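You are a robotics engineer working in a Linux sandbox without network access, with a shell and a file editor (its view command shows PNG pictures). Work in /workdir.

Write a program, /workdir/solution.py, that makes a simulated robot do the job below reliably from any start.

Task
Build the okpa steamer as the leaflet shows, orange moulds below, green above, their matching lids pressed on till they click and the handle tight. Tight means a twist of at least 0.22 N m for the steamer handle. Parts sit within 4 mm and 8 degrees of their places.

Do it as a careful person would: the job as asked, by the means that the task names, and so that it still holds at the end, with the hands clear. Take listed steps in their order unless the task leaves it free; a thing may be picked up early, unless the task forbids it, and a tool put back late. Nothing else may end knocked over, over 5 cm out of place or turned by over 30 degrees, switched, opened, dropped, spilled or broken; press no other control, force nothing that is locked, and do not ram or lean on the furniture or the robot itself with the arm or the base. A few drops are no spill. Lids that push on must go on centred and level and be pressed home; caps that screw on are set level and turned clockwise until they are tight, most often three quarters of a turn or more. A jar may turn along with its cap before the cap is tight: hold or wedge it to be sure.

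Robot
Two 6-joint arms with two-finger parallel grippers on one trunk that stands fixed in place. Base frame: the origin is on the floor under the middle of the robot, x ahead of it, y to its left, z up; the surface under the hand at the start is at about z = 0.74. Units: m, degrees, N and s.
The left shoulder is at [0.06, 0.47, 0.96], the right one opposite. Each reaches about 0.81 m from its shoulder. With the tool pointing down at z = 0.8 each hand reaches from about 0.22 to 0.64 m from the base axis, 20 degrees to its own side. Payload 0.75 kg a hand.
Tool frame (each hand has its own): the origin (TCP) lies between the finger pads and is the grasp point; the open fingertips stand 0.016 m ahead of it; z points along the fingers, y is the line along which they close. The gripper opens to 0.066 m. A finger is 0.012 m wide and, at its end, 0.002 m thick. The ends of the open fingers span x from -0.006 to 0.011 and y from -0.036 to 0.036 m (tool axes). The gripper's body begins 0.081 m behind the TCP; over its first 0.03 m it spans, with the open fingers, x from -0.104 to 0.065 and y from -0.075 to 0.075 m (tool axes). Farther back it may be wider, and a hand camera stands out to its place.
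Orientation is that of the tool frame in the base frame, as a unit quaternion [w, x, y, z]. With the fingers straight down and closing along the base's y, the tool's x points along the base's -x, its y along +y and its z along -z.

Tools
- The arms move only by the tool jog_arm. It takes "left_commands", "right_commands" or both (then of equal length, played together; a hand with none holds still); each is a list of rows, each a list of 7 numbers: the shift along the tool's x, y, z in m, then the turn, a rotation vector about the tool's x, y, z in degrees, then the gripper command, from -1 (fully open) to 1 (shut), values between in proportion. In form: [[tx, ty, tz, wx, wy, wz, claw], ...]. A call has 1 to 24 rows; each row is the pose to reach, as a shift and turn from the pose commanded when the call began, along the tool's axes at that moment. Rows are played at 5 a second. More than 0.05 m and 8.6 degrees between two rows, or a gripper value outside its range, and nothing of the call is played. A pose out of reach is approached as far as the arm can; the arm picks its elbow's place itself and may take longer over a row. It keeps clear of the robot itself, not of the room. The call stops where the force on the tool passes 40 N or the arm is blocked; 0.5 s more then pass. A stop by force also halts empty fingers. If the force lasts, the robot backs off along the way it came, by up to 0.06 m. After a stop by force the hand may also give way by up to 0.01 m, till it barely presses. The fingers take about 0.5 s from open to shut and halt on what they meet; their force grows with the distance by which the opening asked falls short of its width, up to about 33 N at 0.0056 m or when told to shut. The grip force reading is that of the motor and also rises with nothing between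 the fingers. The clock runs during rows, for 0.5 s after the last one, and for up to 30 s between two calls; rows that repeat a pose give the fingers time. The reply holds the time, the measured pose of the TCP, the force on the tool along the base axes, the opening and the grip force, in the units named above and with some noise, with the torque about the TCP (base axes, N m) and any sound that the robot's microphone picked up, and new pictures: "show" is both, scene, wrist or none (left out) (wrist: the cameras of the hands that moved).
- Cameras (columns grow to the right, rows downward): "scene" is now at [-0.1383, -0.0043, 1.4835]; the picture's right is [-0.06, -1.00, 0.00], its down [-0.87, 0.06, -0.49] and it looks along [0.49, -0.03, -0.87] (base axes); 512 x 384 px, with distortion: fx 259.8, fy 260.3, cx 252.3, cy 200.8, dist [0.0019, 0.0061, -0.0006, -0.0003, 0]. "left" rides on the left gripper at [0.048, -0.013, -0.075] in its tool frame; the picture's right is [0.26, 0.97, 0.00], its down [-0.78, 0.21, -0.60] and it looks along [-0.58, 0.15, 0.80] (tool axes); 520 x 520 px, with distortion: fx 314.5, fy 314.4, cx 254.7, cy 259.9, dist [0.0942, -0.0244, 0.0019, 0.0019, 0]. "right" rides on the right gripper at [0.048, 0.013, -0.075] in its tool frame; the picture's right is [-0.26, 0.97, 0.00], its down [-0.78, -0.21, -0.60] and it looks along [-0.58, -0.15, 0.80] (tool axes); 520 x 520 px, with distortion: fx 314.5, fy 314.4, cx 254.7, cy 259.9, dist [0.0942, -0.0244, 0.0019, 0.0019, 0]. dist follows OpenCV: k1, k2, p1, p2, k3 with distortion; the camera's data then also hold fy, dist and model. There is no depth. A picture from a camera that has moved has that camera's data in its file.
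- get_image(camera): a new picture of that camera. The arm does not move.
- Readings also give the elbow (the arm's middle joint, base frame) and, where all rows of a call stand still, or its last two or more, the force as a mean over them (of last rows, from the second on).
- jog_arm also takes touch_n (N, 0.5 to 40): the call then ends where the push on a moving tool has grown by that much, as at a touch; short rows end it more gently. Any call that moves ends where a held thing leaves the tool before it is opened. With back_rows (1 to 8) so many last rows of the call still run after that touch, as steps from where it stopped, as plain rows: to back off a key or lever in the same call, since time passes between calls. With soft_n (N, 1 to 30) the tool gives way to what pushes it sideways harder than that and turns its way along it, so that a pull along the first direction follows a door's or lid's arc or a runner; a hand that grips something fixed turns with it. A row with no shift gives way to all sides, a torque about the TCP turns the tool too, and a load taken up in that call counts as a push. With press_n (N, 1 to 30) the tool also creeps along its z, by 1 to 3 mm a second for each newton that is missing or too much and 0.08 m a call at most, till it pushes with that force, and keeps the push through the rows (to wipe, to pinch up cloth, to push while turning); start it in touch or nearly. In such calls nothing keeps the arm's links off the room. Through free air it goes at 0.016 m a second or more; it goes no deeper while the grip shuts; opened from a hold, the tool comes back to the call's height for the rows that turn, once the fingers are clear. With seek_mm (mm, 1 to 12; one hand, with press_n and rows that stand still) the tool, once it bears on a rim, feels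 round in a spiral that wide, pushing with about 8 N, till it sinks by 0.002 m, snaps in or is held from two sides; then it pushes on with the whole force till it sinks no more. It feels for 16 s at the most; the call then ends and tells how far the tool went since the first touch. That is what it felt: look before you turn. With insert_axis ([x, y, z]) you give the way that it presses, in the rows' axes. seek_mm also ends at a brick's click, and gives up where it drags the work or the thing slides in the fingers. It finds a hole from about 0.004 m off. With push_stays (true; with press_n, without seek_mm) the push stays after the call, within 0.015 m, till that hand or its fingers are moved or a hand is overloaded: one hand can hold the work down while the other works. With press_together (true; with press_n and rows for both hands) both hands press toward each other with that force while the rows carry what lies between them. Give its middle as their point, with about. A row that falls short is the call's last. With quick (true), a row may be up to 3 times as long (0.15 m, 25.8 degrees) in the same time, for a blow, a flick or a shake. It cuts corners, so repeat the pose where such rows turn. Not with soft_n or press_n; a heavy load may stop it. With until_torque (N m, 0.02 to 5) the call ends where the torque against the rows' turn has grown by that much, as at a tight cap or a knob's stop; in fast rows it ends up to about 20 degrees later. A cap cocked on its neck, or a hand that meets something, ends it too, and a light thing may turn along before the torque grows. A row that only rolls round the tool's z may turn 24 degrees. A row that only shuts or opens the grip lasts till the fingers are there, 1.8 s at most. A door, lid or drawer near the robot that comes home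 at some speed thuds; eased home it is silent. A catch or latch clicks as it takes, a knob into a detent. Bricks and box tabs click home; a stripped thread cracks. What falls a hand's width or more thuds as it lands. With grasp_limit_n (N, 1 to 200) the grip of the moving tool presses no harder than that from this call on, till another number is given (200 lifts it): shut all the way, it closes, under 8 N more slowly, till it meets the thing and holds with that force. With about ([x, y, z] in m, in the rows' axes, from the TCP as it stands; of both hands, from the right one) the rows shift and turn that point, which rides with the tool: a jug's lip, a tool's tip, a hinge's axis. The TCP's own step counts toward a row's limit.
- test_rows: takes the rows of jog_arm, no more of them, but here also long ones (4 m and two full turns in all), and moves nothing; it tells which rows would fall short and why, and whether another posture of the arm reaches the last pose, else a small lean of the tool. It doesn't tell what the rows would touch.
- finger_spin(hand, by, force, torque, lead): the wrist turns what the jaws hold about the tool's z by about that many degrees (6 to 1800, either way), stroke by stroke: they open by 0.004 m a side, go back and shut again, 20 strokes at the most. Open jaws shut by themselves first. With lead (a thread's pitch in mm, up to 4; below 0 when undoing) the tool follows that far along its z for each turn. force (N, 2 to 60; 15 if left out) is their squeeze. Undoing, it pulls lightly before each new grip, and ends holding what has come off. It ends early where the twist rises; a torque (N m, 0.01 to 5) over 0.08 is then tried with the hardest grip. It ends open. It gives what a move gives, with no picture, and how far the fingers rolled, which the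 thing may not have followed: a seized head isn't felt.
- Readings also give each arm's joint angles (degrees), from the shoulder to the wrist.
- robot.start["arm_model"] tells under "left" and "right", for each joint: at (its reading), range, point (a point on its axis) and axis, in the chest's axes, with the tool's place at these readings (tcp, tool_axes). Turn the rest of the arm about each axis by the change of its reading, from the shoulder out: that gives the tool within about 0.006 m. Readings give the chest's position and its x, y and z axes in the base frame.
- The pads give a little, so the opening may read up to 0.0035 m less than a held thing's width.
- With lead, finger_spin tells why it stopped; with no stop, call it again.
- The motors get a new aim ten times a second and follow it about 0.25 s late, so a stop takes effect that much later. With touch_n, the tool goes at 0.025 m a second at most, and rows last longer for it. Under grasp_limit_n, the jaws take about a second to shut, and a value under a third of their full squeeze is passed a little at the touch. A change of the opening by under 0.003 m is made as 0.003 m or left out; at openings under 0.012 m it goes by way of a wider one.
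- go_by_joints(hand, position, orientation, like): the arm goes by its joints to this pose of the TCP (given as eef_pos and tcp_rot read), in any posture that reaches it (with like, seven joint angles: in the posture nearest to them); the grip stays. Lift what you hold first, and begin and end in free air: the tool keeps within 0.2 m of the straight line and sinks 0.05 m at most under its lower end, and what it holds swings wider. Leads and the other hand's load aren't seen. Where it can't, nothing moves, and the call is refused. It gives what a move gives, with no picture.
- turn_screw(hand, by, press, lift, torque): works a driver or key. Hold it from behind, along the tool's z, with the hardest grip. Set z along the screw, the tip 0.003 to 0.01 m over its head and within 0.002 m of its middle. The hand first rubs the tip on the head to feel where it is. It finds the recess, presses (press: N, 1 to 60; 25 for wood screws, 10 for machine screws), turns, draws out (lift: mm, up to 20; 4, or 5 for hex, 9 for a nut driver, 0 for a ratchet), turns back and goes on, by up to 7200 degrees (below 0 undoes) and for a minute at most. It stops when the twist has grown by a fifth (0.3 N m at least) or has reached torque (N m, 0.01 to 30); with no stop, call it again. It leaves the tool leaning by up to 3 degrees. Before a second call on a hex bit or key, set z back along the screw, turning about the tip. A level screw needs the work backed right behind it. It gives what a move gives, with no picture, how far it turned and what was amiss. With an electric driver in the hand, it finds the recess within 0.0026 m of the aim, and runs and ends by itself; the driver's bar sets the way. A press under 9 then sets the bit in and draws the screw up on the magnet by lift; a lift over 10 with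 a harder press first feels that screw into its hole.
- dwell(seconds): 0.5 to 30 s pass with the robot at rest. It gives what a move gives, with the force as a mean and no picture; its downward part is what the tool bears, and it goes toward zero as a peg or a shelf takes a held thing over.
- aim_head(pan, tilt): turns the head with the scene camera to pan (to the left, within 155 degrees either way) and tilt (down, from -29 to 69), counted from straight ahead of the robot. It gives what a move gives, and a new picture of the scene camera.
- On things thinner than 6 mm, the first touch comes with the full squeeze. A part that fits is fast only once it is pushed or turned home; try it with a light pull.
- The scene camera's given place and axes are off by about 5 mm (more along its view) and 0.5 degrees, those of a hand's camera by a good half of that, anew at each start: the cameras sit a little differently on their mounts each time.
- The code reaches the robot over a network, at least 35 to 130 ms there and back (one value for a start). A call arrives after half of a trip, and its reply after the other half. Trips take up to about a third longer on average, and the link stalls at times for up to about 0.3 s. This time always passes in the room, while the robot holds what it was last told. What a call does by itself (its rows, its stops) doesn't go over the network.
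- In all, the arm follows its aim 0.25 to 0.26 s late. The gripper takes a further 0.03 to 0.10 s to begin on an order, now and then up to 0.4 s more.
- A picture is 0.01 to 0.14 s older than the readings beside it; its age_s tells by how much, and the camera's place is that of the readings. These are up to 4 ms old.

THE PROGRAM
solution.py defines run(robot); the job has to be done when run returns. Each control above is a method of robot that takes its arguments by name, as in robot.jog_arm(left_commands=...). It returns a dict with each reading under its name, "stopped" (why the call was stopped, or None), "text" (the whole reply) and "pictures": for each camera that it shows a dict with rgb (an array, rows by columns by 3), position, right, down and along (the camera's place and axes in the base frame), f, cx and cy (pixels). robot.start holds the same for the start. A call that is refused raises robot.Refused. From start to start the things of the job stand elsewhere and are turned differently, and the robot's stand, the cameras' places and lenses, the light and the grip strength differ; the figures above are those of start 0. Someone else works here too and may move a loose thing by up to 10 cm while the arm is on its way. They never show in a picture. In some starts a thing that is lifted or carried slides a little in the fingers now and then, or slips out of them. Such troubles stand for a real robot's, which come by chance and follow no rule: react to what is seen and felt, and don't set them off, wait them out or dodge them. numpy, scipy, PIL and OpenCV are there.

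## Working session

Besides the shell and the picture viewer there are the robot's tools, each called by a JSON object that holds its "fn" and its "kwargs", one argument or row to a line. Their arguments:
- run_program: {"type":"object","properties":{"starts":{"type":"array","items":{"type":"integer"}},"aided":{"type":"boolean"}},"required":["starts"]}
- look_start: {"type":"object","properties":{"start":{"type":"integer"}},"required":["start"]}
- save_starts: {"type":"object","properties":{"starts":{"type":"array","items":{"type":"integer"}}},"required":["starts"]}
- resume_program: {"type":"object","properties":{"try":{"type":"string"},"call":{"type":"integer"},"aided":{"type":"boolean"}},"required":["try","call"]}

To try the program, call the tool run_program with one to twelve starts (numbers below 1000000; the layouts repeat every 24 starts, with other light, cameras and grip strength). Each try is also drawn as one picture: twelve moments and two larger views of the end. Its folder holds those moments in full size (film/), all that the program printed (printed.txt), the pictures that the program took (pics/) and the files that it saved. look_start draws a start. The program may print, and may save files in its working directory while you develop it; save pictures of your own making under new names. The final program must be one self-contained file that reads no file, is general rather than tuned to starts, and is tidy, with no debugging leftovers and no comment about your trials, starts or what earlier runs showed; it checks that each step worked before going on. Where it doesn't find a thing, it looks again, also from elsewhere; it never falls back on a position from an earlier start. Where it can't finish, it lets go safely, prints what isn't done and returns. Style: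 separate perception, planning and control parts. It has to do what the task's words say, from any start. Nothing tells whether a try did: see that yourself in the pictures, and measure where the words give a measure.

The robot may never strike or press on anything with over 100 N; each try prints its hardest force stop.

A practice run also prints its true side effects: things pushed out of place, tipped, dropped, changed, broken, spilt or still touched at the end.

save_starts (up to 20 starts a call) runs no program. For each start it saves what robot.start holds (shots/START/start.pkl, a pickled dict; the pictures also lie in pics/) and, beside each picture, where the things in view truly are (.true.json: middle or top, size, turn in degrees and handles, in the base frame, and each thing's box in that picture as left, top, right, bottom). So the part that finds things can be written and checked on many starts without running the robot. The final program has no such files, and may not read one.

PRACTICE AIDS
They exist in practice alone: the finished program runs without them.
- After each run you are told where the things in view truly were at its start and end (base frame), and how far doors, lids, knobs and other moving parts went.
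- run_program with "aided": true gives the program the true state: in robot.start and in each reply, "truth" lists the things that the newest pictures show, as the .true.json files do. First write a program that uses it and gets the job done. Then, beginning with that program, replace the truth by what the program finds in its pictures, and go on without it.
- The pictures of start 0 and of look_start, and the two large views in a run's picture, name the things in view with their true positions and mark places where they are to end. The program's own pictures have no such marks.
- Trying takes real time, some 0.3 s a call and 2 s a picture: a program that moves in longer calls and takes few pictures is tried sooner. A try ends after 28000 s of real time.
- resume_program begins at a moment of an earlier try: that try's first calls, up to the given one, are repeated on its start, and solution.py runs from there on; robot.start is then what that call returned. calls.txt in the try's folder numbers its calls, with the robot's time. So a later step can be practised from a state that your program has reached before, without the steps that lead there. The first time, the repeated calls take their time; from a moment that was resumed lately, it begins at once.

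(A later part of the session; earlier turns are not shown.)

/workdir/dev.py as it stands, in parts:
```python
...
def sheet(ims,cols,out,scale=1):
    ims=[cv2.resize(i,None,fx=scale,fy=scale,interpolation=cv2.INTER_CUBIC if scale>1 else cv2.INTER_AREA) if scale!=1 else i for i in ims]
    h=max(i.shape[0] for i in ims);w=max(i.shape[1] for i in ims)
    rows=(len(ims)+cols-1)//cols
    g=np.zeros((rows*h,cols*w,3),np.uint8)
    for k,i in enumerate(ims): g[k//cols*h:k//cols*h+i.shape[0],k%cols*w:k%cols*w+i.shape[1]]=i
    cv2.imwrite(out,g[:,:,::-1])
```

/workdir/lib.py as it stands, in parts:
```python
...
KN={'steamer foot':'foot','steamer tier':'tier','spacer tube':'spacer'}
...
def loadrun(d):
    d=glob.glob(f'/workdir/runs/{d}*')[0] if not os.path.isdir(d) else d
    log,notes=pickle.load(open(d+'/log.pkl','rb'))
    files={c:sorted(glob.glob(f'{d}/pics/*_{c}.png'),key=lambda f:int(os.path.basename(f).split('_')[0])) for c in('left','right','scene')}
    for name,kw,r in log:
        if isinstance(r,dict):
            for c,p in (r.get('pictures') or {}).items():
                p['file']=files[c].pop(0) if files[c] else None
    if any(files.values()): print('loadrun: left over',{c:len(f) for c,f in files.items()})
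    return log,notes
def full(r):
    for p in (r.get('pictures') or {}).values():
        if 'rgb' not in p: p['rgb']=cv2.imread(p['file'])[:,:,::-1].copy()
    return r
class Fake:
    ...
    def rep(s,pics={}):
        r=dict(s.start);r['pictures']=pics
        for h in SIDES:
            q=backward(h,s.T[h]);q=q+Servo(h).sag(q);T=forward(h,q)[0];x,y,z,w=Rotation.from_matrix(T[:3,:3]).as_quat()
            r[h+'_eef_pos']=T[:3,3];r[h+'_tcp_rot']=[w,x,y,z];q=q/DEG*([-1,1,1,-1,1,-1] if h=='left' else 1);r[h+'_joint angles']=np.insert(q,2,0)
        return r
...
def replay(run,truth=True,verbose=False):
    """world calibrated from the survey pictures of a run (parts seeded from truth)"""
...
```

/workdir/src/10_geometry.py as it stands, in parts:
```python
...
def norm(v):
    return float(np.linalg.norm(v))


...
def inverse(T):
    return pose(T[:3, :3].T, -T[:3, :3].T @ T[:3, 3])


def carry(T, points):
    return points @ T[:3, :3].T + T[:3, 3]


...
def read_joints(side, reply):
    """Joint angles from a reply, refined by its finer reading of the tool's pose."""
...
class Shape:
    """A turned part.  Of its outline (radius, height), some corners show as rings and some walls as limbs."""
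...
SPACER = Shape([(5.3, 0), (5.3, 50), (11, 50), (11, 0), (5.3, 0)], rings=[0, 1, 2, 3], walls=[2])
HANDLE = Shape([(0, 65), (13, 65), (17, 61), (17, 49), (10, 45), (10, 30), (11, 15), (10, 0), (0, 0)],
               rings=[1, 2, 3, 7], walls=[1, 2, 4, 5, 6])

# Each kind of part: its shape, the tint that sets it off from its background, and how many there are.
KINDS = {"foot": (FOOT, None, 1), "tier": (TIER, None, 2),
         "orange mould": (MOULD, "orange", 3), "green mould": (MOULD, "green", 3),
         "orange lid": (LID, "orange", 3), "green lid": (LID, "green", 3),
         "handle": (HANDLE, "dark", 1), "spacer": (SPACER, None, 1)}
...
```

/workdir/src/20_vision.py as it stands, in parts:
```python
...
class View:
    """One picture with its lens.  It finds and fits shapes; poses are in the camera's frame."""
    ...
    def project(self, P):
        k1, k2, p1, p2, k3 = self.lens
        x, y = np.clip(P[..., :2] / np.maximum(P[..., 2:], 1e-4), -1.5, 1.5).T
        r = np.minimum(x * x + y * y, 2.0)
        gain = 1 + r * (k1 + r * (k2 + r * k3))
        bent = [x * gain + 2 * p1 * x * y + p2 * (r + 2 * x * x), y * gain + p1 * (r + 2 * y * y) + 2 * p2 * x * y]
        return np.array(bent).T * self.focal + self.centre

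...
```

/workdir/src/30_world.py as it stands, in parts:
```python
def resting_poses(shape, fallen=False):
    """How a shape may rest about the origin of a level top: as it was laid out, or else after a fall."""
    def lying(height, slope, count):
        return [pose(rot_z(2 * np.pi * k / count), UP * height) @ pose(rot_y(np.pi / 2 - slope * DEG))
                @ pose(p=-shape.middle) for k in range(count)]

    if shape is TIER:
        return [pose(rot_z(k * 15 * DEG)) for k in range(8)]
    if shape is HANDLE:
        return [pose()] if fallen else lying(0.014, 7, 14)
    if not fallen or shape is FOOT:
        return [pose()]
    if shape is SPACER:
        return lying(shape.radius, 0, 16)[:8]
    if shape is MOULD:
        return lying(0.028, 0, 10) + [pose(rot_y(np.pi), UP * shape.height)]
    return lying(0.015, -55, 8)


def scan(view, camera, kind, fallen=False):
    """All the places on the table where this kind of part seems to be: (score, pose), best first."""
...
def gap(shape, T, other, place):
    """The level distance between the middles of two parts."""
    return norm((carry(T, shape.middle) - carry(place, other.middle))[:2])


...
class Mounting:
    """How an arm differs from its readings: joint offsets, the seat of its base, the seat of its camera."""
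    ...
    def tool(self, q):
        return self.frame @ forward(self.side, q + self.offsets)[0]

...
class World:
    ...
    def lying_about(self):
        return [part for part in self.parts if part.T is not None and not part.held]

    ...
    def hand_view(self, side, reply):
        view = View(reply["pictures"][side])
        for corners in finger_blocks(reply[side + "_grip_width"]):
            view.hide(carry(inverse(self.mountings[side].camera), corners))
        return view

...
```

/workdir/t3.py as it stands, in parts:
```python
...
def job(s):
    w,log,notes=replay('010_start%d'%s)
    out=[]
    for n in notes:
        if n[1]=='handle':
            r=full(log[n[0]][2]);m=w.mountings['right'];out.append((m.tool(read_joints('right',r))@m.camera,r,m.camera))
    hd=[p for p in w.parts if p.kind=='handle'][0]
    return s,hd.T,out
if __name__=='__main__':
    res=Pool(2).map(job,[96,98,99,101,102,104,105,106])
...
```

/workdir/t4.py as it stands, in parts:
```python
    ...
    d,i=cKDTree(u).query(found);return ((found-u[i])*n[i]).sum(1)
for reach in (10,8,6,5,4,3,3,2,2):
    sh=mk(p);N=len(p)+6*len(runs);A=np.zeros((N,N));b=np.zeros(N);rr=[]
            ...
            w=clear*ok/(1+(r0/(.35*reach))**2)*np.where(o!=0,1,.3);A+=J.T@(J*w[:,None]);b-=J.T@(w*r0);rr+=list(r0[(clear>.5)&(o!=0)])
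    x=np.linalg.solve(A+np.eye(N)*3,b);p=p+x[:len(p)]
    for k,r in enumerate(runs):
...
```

View /workdir/tmp/a.png

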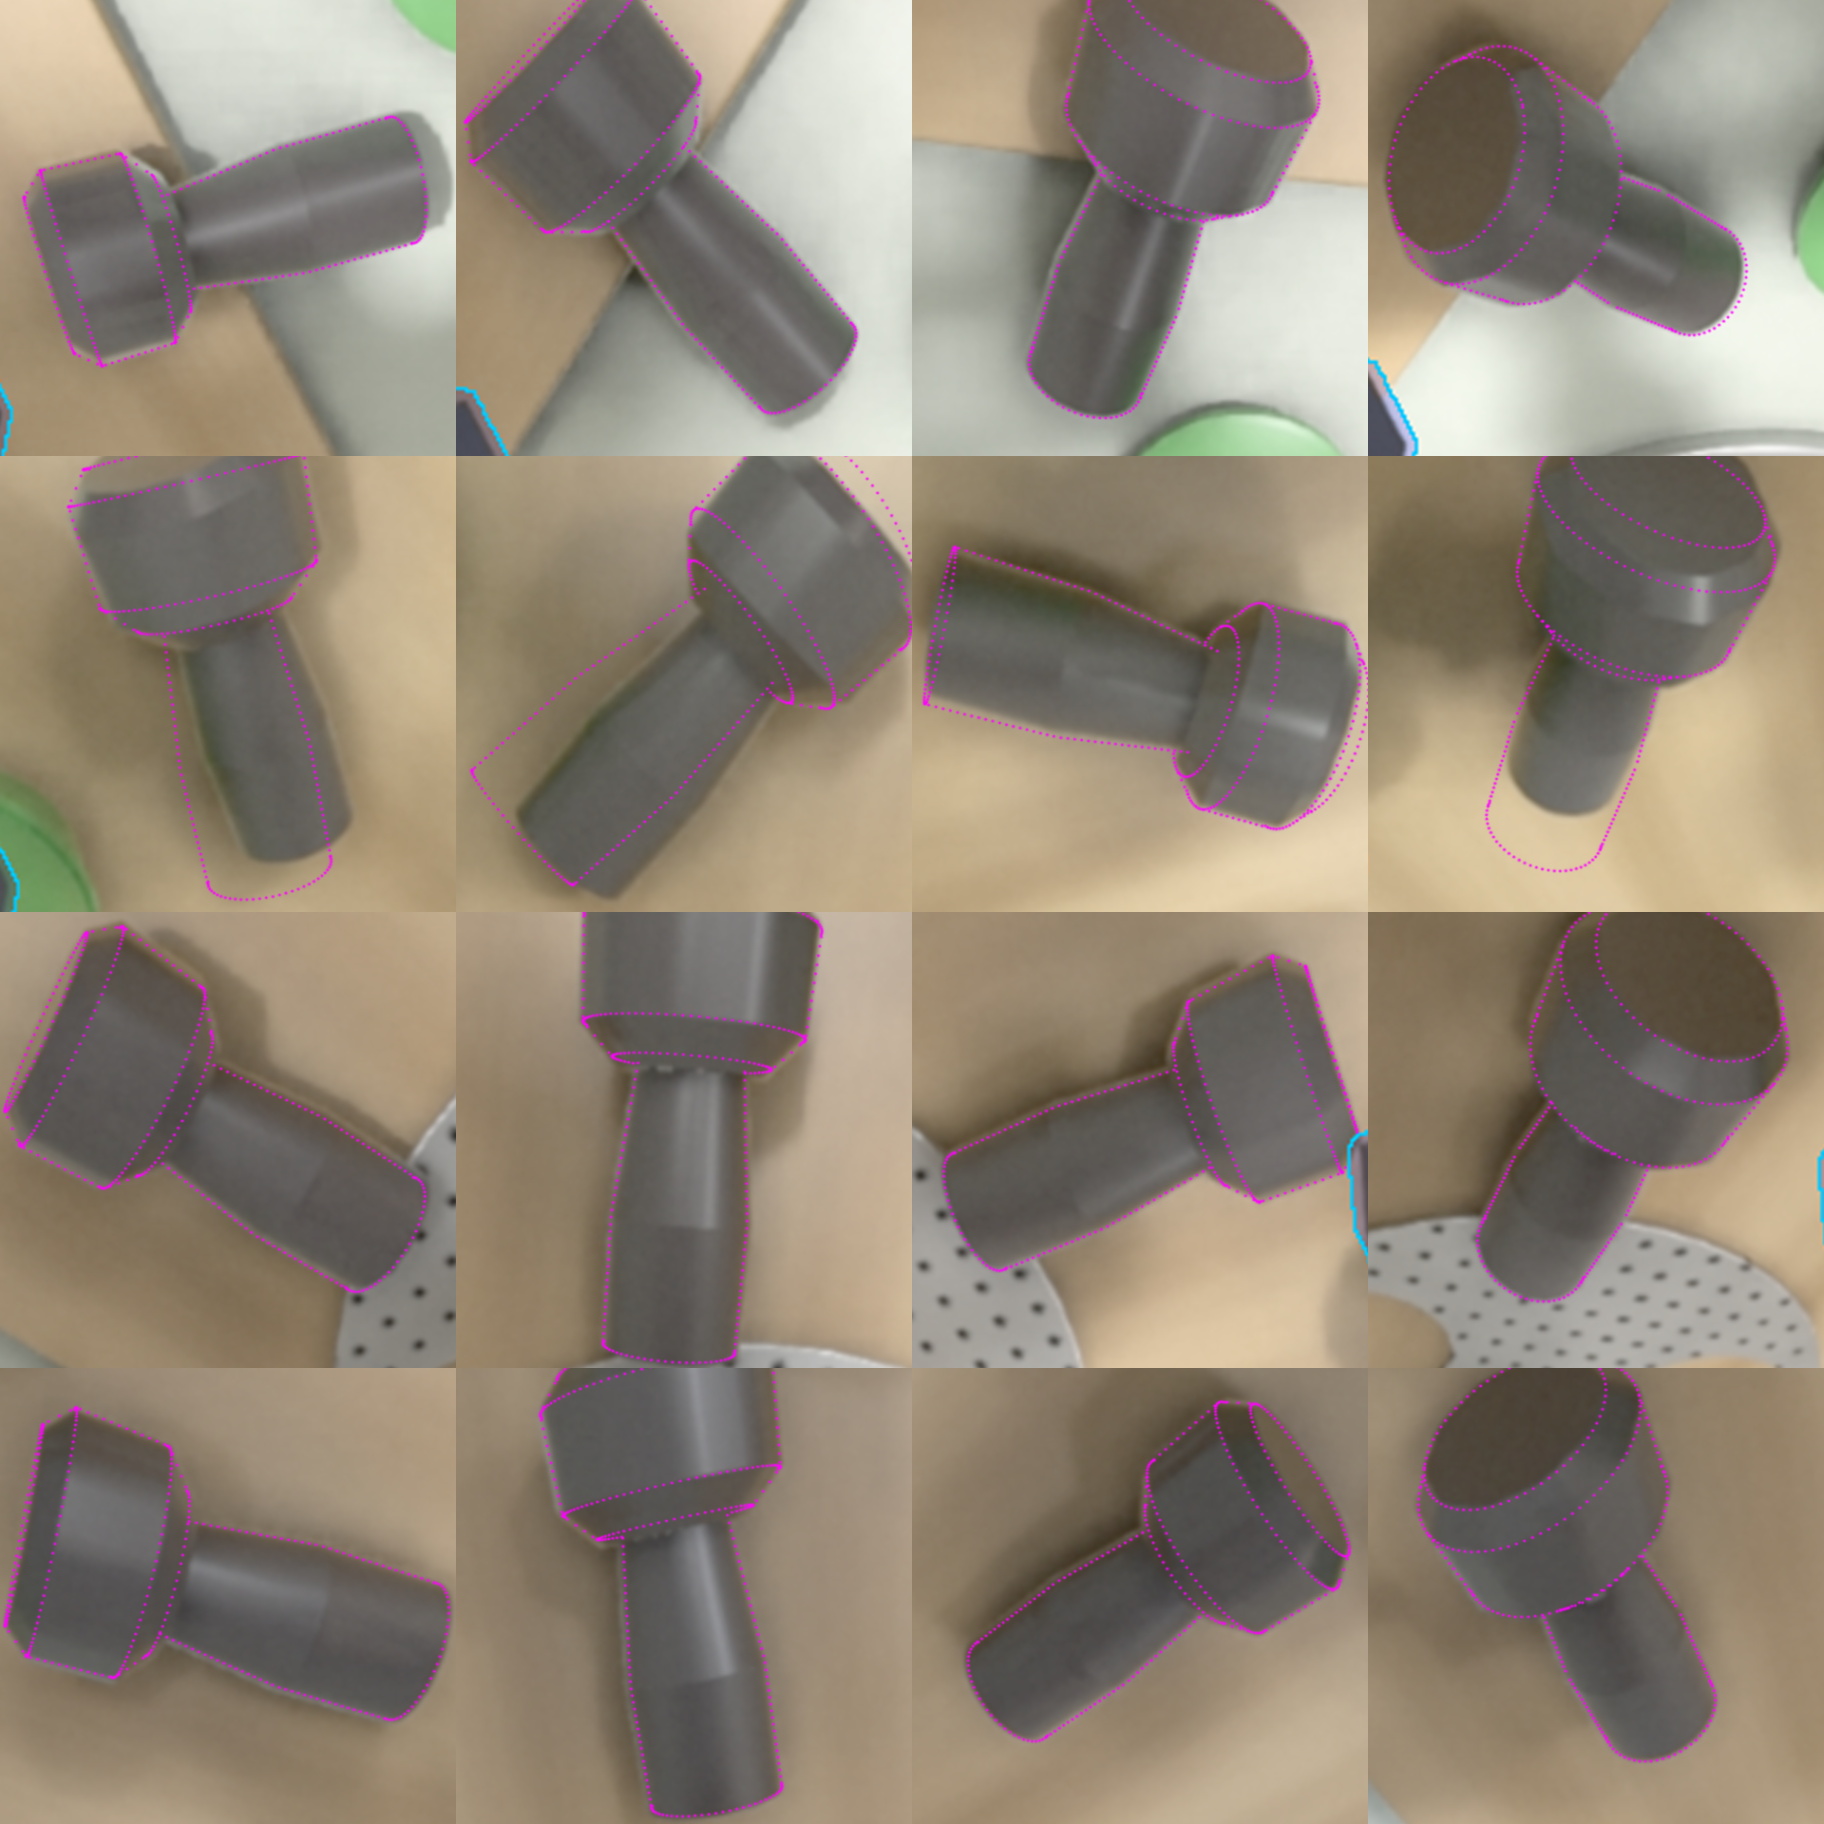

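```bash
cd /workdir; sed -i 's/^p=np.array.*/p=np.array([67.5,14.1,63.4,17.6,49.4,17.3,45,12.5,8.35,21.8,11.4,11.5])/; s/for reach in (10,8,6,5,4,3,3,2,2)/for reach in (8,6,5,4,3,3,2,2,2,2,2,2,2,2,2,2)/; s/np.eye(N)\*3/np.eye(N)*.3/' t4.py; python t4.py | tail -32 | cut -c1-150
```

```text
102 0.7533858691514624
104 0.7732543814300198
105 0.7634498669178792
106 0.7647402488604605
8 0.65 [67.78 13.95 63.7  17.57 49.7  17.23 44.92 12.19  8.39 22.23 11.35 11.58]
6 0.44 [67.98 13.91 63.96 17.56 49.9  17.26 44.88 12.    8.39 22.33 11.37 11.59]
5 0.4 [68.1  13.85 64.13 17.55 50.05 17.28 44.81 11.81  8.4  22.25 11.4  11.59]
4 0.37 [68.2  13.81 64.24 17.54 50.16 17.3  44.77 11.71  8.41 22.22 11.41 11.58]
3 0.35 [68.27 13.77 64.32 17.54 50.23 17.32 44.74 11.62  8.41 22.21 11.43 11.57]
3 0.35 [68.33 13.75 64.39 17.53 50.3  17.34 44.74 11.57  8.42 22.18 11.44 11.57]
2 0.34 [68.37 13.72 64.44 17.52 50.35 17.37 44.74 11.55  8.4  22.29 11.44 11.56]
2 0.34 [68.41 13.71 64.48 17.51 50.4  17.39 44.73 11.52  8.4  22.46 11.43 11.56]
2 0.34 [68.44 13.7  64.51 17.51 50.44 17.4  44.72 11.48  8.4  22.44 11.44 11.56]
2 0.34 [68.47 13.68 64.54 17.5  50.47 17.41 44.71 11.44  8.4  22.4  11.45 11.55]
2 0.34 [68.49 13.68 64.57 17.5  50.5  17.42 44.7  11.41  8.41 22.27 11.46 11.54]
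2 0.34 [68.52 13.66 64.6  17.5  50.52 17.42 44.71 11.4   8.41 22.31 11.46 11.54]
2 0.34 [68.53 13.66 64.62 17.49 50.55 17.42 44.71 11.38  8.41 22.33 11.46 11.54]
2 0.34 [68.55 13.65 64.64 17.49 50.56 17.43 44.72 11.36  8.41 22.35 11.46 11.53]
2 0.34 [68.56 13.65 64.67 17.49 50.58 17.43 44.73 11.35  8.41 22.36 11.47 11.53]
2 0.35 [68.58 13.65 64.69 17.49 50.6  17.43 44.74 11.35  8.4  22.37 11.47 11.52]
[-0.26 -0.92  0.3   0.33 -0.16  0.75] 17.17432111290264 11.56677819883123
[-0.85  0.51  0.14  0.4  -0.33  0.76] 8.040608715599483 19.777017351738422
[-0.99 -0.11  0.13  0.43 -0.3   0.76] 7.1913883954083735 19.925205536793445
[-0.98 -0.16  0.14  0.51 -0.36  0.76] 8.15305733425092 19.33489897738938
17.17432111290264 11.56677819883123
8.040608715599483 19.777017351738422
7.1913883954083735 19.925205536793445
8.15305733425092 19.33489897738938
6.925337222418655 20.318983562497284
7.444451367335837 11.078311635042247
7.293981540757399 11.405951878619923
7.159006251969065 11.220192272181073
```

```bash
cd /workdir; python - <<'EOF'
s=open('src/10_geometry.py').read()
a=s.index("HANDLE = Shape");b=s.index("# Each kind of part")
s=s[:a]+'''HANDLE = Shape([(0, 68.6), (13.6, 68.6), (17.5, 64.7), (17.5, 50.6), (11.3, 44.7), (8.4, 44.7), (11.5, 22.4),
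                (11.5, 0), (0, 0)], rings=[1, 2, 3, 7], walls=[1, 2, 3, 5, 6])

'''+s[b:]
open('src/10_geometry.py','w').write(s)
s=open('src/30_world.py').read()
s=s.replace("lying(0.014, 7, 14)","lying(0.0157, 7.3, 14)")
open('src/30_world.py','w').write(s)
EOF
cat > t5.py <<'EOF'
from lib import *
from multiprocessing import Pool
def job(st):
    w,log,notes=replay('010_start%d'%st);out=[]
    for n in notes:
        if n[1]!='view': continue
        r=full(log[n[0]][2]);s=n[2]
        if s not in r['pictures']: continue
        m=w.mountings[s];cam=m.tool(read_joints(s,r))@m.camera;v=w.hand_view(s,r)
        for kind in KINDS:
            if kind in('foot','tier'): continue
            for fallen in ([False,True] if kind=='spacer' else [False]):
                t=time.process_time();f=scan(v,cam,kind,fallen);t=time.process_time()-t
                for sc,T in f:
                    sh=KINDS[kind][0]
                    d=[(gap(sh,T,p.shape,p.T),p.kind) for p in w.lying_about()]
                    same=min([x for x,k in d if k==kind]+[1]);out.append((st,n[0],kind,fallen,sc,same,min(d),carry(T,sh.middle),norm(T[:3,3]-cam[:3,3]),t))
    return out
if __name__=='__main__':
    res=Pool(2).map(job,[96,98,99,101,102,103,104,105,106,107])
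    pickle.dump(sum(res,[]),open('tmp/scan.pkl','wb'))
EOF
time python t5.py; cat > t6.py <<'EOF'
from lib import *
R=pickle.load(open('tmp/scan.pkl','rb'))
for kind,fallen in sorted({(r[2],r[3]) for r in R}):
    rs=[r for r in R if r[2]==kind and r[3]==fallen]
    tr=np.array([r[4] for r in rs if r[5]<.02]);fa=sorted([r for r in rs if r[5]>=.02],key=lambda r:-r[4])
    print(kind,fallen,'true n',len(tr),np.percentile(tr,[5,25,50,75,95]) if len(tr) else '','time %.2f'%np.mean([r[9] for r in rs]))
    print('   false',[(r[0],r[1],round(float(r[4]),2),r[6][1],int(r[6][0]*1000)) for r in fa[:8]])
EOF
python t6.py
```

```text
Still running in the background as job /tmp/bash_jobs.1000/c49020824fe6 (pid 2660).
```

```bash
cd /workdir; cat /tmp/bash_jobs.1000/c49020824fe6/stdout /tmp/bash_jobs.1000/c49020824fe6/stderr; cat > t7.py <<'EOF'
from lib import *
for st in range(96,108):
    log,notes=loadrun('010_start%d'%st);seen=[]
    for i,(n,k,r) in enumerate(log):
        if isinstance(r,dict):
            for t in r.get('truth') or []:
                c=np.array(t['centre']);m=[s for s in seen if s[0]==t['name'] and norm(s[1]-c)<.003]
                if not m:
                    seen.append((t['name'],c))
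                    if i>3 and t['name'] in list(KN)+list(KINDS): print(st,i,t['name'],c,t['tilt'])
EOF
python t7.py
```

```text
green lid False true n 151 [0.41 0.6  0.68 0.71 0.75] time 0.19
   false [(103, 20, 0.71, 'green mould', 5), (105, 21, 0.69, 'green mould', 20), (99, 19, 0.69, 'green mould', 10), (96, 9, 0.68, 'green mould', 55), (101, 20, 0.67, 'green mould', 19), (104, 8, 0.67, 'green mould', 37), (102, 18, 0.67, 'green mould', 25), (102, 9, 0.66, 'green mould', 55)]
green mould False true n 77 [0.54 0.66 0.73 0.81 0.83] time 0.25
   false [(103, 10, 0.63, 'orange mould', 0), (98, 24, 0.57, 'green lid', 5), (106, 22, 0.56, 'green lid', 3), (99, 16, 0.56, 'green lid', 5), (102, 18, 0.53, 'green lid', 1), (104, 21, 0.53, 'green lid', 3), (99, 21, 0.53, 'green lid', 1), (96, 20, 0.51, 'green lid', 4)]
handle False true n 38 [0.28 0.43 0.64 0.67 0.73] time 2.46
   false [(105, 13, 0.53, 'green mould', 37), (98, 15, 0.52, 'tier', 94), (98, 12, 0.51, 'green lid', 44), (98, 15, 0.47, 'tier', 112), (102, 9, 0.46, 'green mould', 30), (105, 21, 0.45, 'foot', 23), (99, 26, 0.45, 'orange mould', 11), (99, 8, 0.44, 'green mould', 44)]
orange lid False true n 157 [0.47 0.64 0.67 0.71 0.77] time 0.32
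   false [(102, 7, 0.73, 'orange mould', 3), (96, 7, 0.7, 'orange mould', 9), (105, 8, 0.69, 'orange mould', 11), (103, 8, 0.69, 'orange mould', 20), (98, 8, 0.68, 'orange mould', 11), (106, 7, 0.68, 'orange mould', 6), (96, 7, 0.68, 'orange mould', 14), (99, 6, 0.67, 'orange mould', 14)]
orange mould False true n 69 [0.48 0.63 0.73 0.79 0.83] time 0.37
   false [(99, 6, 0.6, 'orange lid', 1), (99, 21, 0.56, 'orange lid', 3), (102, 9, 0.53, 'orange lid', 3), (99, 8, 0.51, 'orange lid', 0), (107, 10, 0.5, 'orange lid', 4), (106, 9, 0.49, 'orange lid', 1), (104, 8, 0.49, 'orange lid', 2), (98, 24, 0.46, 'orange lid', 4)]
spacer False true n 36 [0.56 0.62 0.68 0.74 0.79] time 0.39
   false [(105, 21, 0.61, 'foot', 96), (96, 7, 0.59, 'orange mould', 14), (104, 5, 0.58, 'tier', 7), (96, 20, 0.57, 'green lid', 3), (106, 7, 0.55, 'orange lid', 172), (96, 16, 0.54, 'tier', 13), (107, 8, 0.53, 'orange mould', 13), (101, 6, 0.53, 'spacer', 66)]
spacer True true n 4 [0.52 0.52 0.54 0.55 0.56] time 2.51
   false [(104, 6, 0.78, 'orange mould', 147), (107, 11, 0.77, 'spacer', 93), (104, 8, 0.76, 'orange lid', 143), (105, 21, 0.76, 'orange lid', 79), (105, 8, 0.76, 'green lid', 60), (99, 11, 0.75, 'handle', 10), (104, 5, 0.74, 'orange mould', 112), (102, 7, 0.74, 'orange lid', 202)]

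real	10m46.428s
user	18m42.736s
sys	0m8.906s
97 11 steamer foot [0.56 0.1  0.81] 0
97 12 steamer foot [0.6  0.1  0.81] 0
```

```bash
cd /workdir; cat > t6.py <<'EOF'
from lib import *
from multiprocessing import Pool
def job(st):
    w,log,notes=replay('010_start%d'%st)
    for n,k,r in log:
        if isinstance(r,dict):
            for p in (r.get('pictures') or {}).values(): p.pop('rgb',None)
    return st,w
if __name__=='__main__':
    W=dict(Pool(2).map(job,[96,98,99,101,102,103,104,105,106,107]))
    pickle.dump({st:{s:(m.offsets,m.base,m.camera,m.frame) for s,m in w.mountings.items()} for st,w in W.items()},open('tmp/mount.pkl','wb'))
EOF
python t6.py; cat > t8.py <<'EOF'
from lib import *
R=pickle.load(open('tmp/scan.pkl','rb'));M=pickle.load(open('tmp/mount.pkl','rb'))
def crop(r):
    log,notes=loadrun('010_start%d'%r[0]);rep=full(log[r[1]][2]);s=list(rep['pictures'])[0]
    m=Mounting(s,None);m.offsets,m.base,m.camera,m.frame=M[r[0]][s];cam=m.tool(read_joints(s,rep))@m.camera
    v=View(rep['pictures'][s]);u=v.project(carry(inverse(cam),r[7]))
    im=cv2.resize(cv2.getRectSubPix(rep['pictures'][s]['rgb'],(100,100),tuple(map(float,u))),None,fx=2,fy=2,interpolation=cv2.INTER_CUBIC)
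    cv2.putText(im,'%d/%d %.2f'%(r[0],r[1],r[4]),(3,15),0,.5,(255,0,0),1);return im
a=sorted([r for r in R if r[2]=='spacer' and r[3]],key=lambda r:-r[4])[:16]
b=sorted([r for r in R if r[2]=='spacer' and r[3] and r[0]==98 and norm(r[7][:2]-[.357,.09])<.02],key=lambda r:-r[4])[:8]
c=sorted([r for r in R if r[2]=='spacer' and not r[3] and r[5]<.02],key=lambda r:r[4])[::3][:12]
print(len(b))
sheet([crop(r) for r in a+b+c],8,'tmp/a.png')
EOF
python t8.py
```

```text
0
```

View /workdir/tmp/a.png

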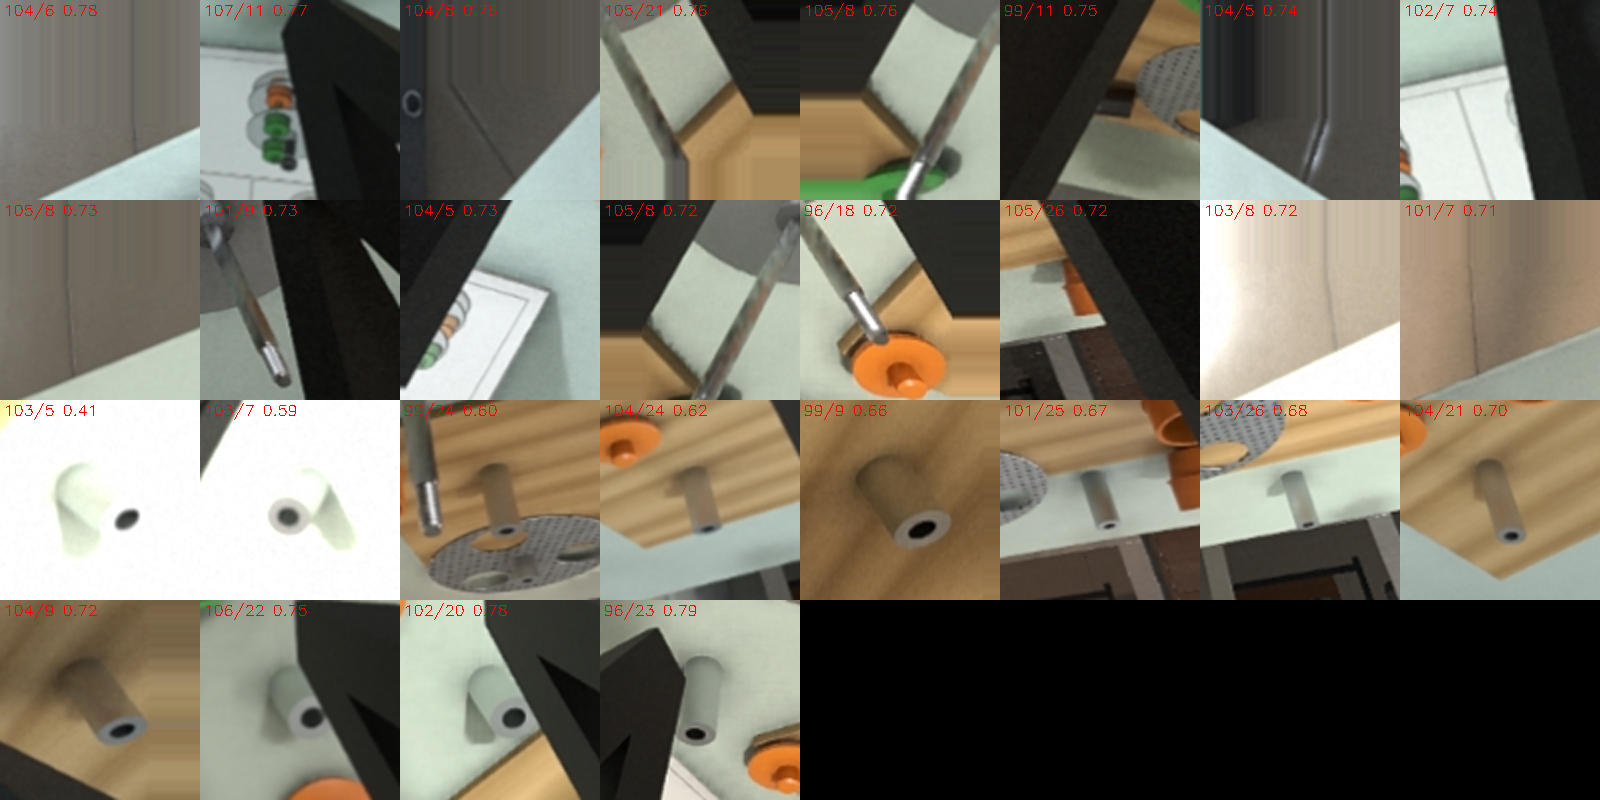

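```bash
cd /workdir; cat > t9.py <<'EOF'
from lib import *
for c in('left','right'):
    print(c,[int(100*(cv2.imread(glob.glob(f'shots/{s}/pics/*{c}.png')[0]).min(2)>248).mean()) for s in range(24)])
    print(c,[[int(100*(cv2.imread(f).min(2)>248).mean()) for f in sorted(glob.glob(f'runs/010_start{s}/pics/*{c}.png'))] for s in range(96,108)])
M=pickle.load(open('tmp/mount.pkl','rb'));log,notes=loadrun('010_start98');ims=[]
for n in notes:
    rep=full(log[n[0]][2]);s=n[2]
    m=Mounting(s,None);m.offsets,m.base,m.camera,m.frame=M[98][s];cam=m.tool(read_joints(s,rep))@m.camera
    v=View(rep['pictures'][s]);P=carry(inverse(cam),np.array([.357,.09,.751]));u=v.project(P)
    if P[2]>0 and (u>0).all() and (u<520).all(): ims.append(cv2.resize(cv2.getRectSubPix(rep['pictures'][s]['rgb'],(100,100),tuple(map(float,u))),None,fx=2,fy=2,interpolation=cv2.INTER_CUBIC))
sheet(ims,8,'tmp/a.png')
EOF
python t9.py
```

```text
left [0, 0, 0, 0, 0, 0, 0, 0, 0, 0, 0, 0, 0, 0, 0, 0, 0, 0, 0, 0, 0, 0, 0, 0]
left [[0, 0, 0, 0, 0, 0, 0, 2, 0], [0, 0, 0, 0, 0, 0, 0, 0, 0], [0, 0, 0, 0, 0, 0, 0, 0, 1], [0, 0, 0, 0, 0, 0, 0, 0, 0], [2, 0, 0, 0, 0, 0, 2, 7, 0], [0, 0, 0, 0, 0, 0, 0, 0, 0], [0, 0, 0, 0, 0, 2, 3, 4, 0], [44, 39, 34, 30, 25, 51, 54, 46, 51], [0, 0, 0, 0, 0, 0, 0, 1, 0], [0, 0, 0, 0, 0, 0, 0, 2, 0], [0, 0, 0, 0, 0, 0, 0, 0, 0], [0, 0, 0, 0, 0, 0, 0, 0, 0]]
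right [0, 0, 0, 0, 0, 0, 0, 0, 0, 0, 0, 0, 0, 0, 2, 0, 0, 0, 0, 0, 0, 0, 0, 0]
right [[1, 0, 0, 0, 0, 0, 0, 0, 0, 0, 0, 0, 0], [0, 0, 0, 0, 0, 0, 0, 0, 0, 0, 0, 0, 0], [0, 0, 0, 0, 0, 0, 0, 0, 0, 0, 0, 0, 0], [0, 0, 0, 0, 0, 0, 0, 0, 1, 0, 0, 0, 0], [0, 0, 0, 0, 1, 0, 0, 0, 0, 0, 0, 0, 0], [0, 0, 0, 0, 0, 0, 0, 0, 0, 0, 0, 0, 0], [0, 0, 0, 0, 0, 0, 0, 1, 0, 0, 0, 1, 0], [0, 0, 0, 0, 0, 0, 0, 1, 0, 0, 0, 0, 0], [0, 0, 0, 0, 0, 0, 0, 0, 0, 0, 0, 0, 0], [0, 0, 0, 0, 0, 0, 0, 1, 0, 0, 0, 0, 0], [0, 0, 0, 0, 0, 0, 0, 0, 0, 0, 0, 0], [0, 0, 0, 0, 0, 0, 0, 0, 0, 0, 0, 0, 0]]
```

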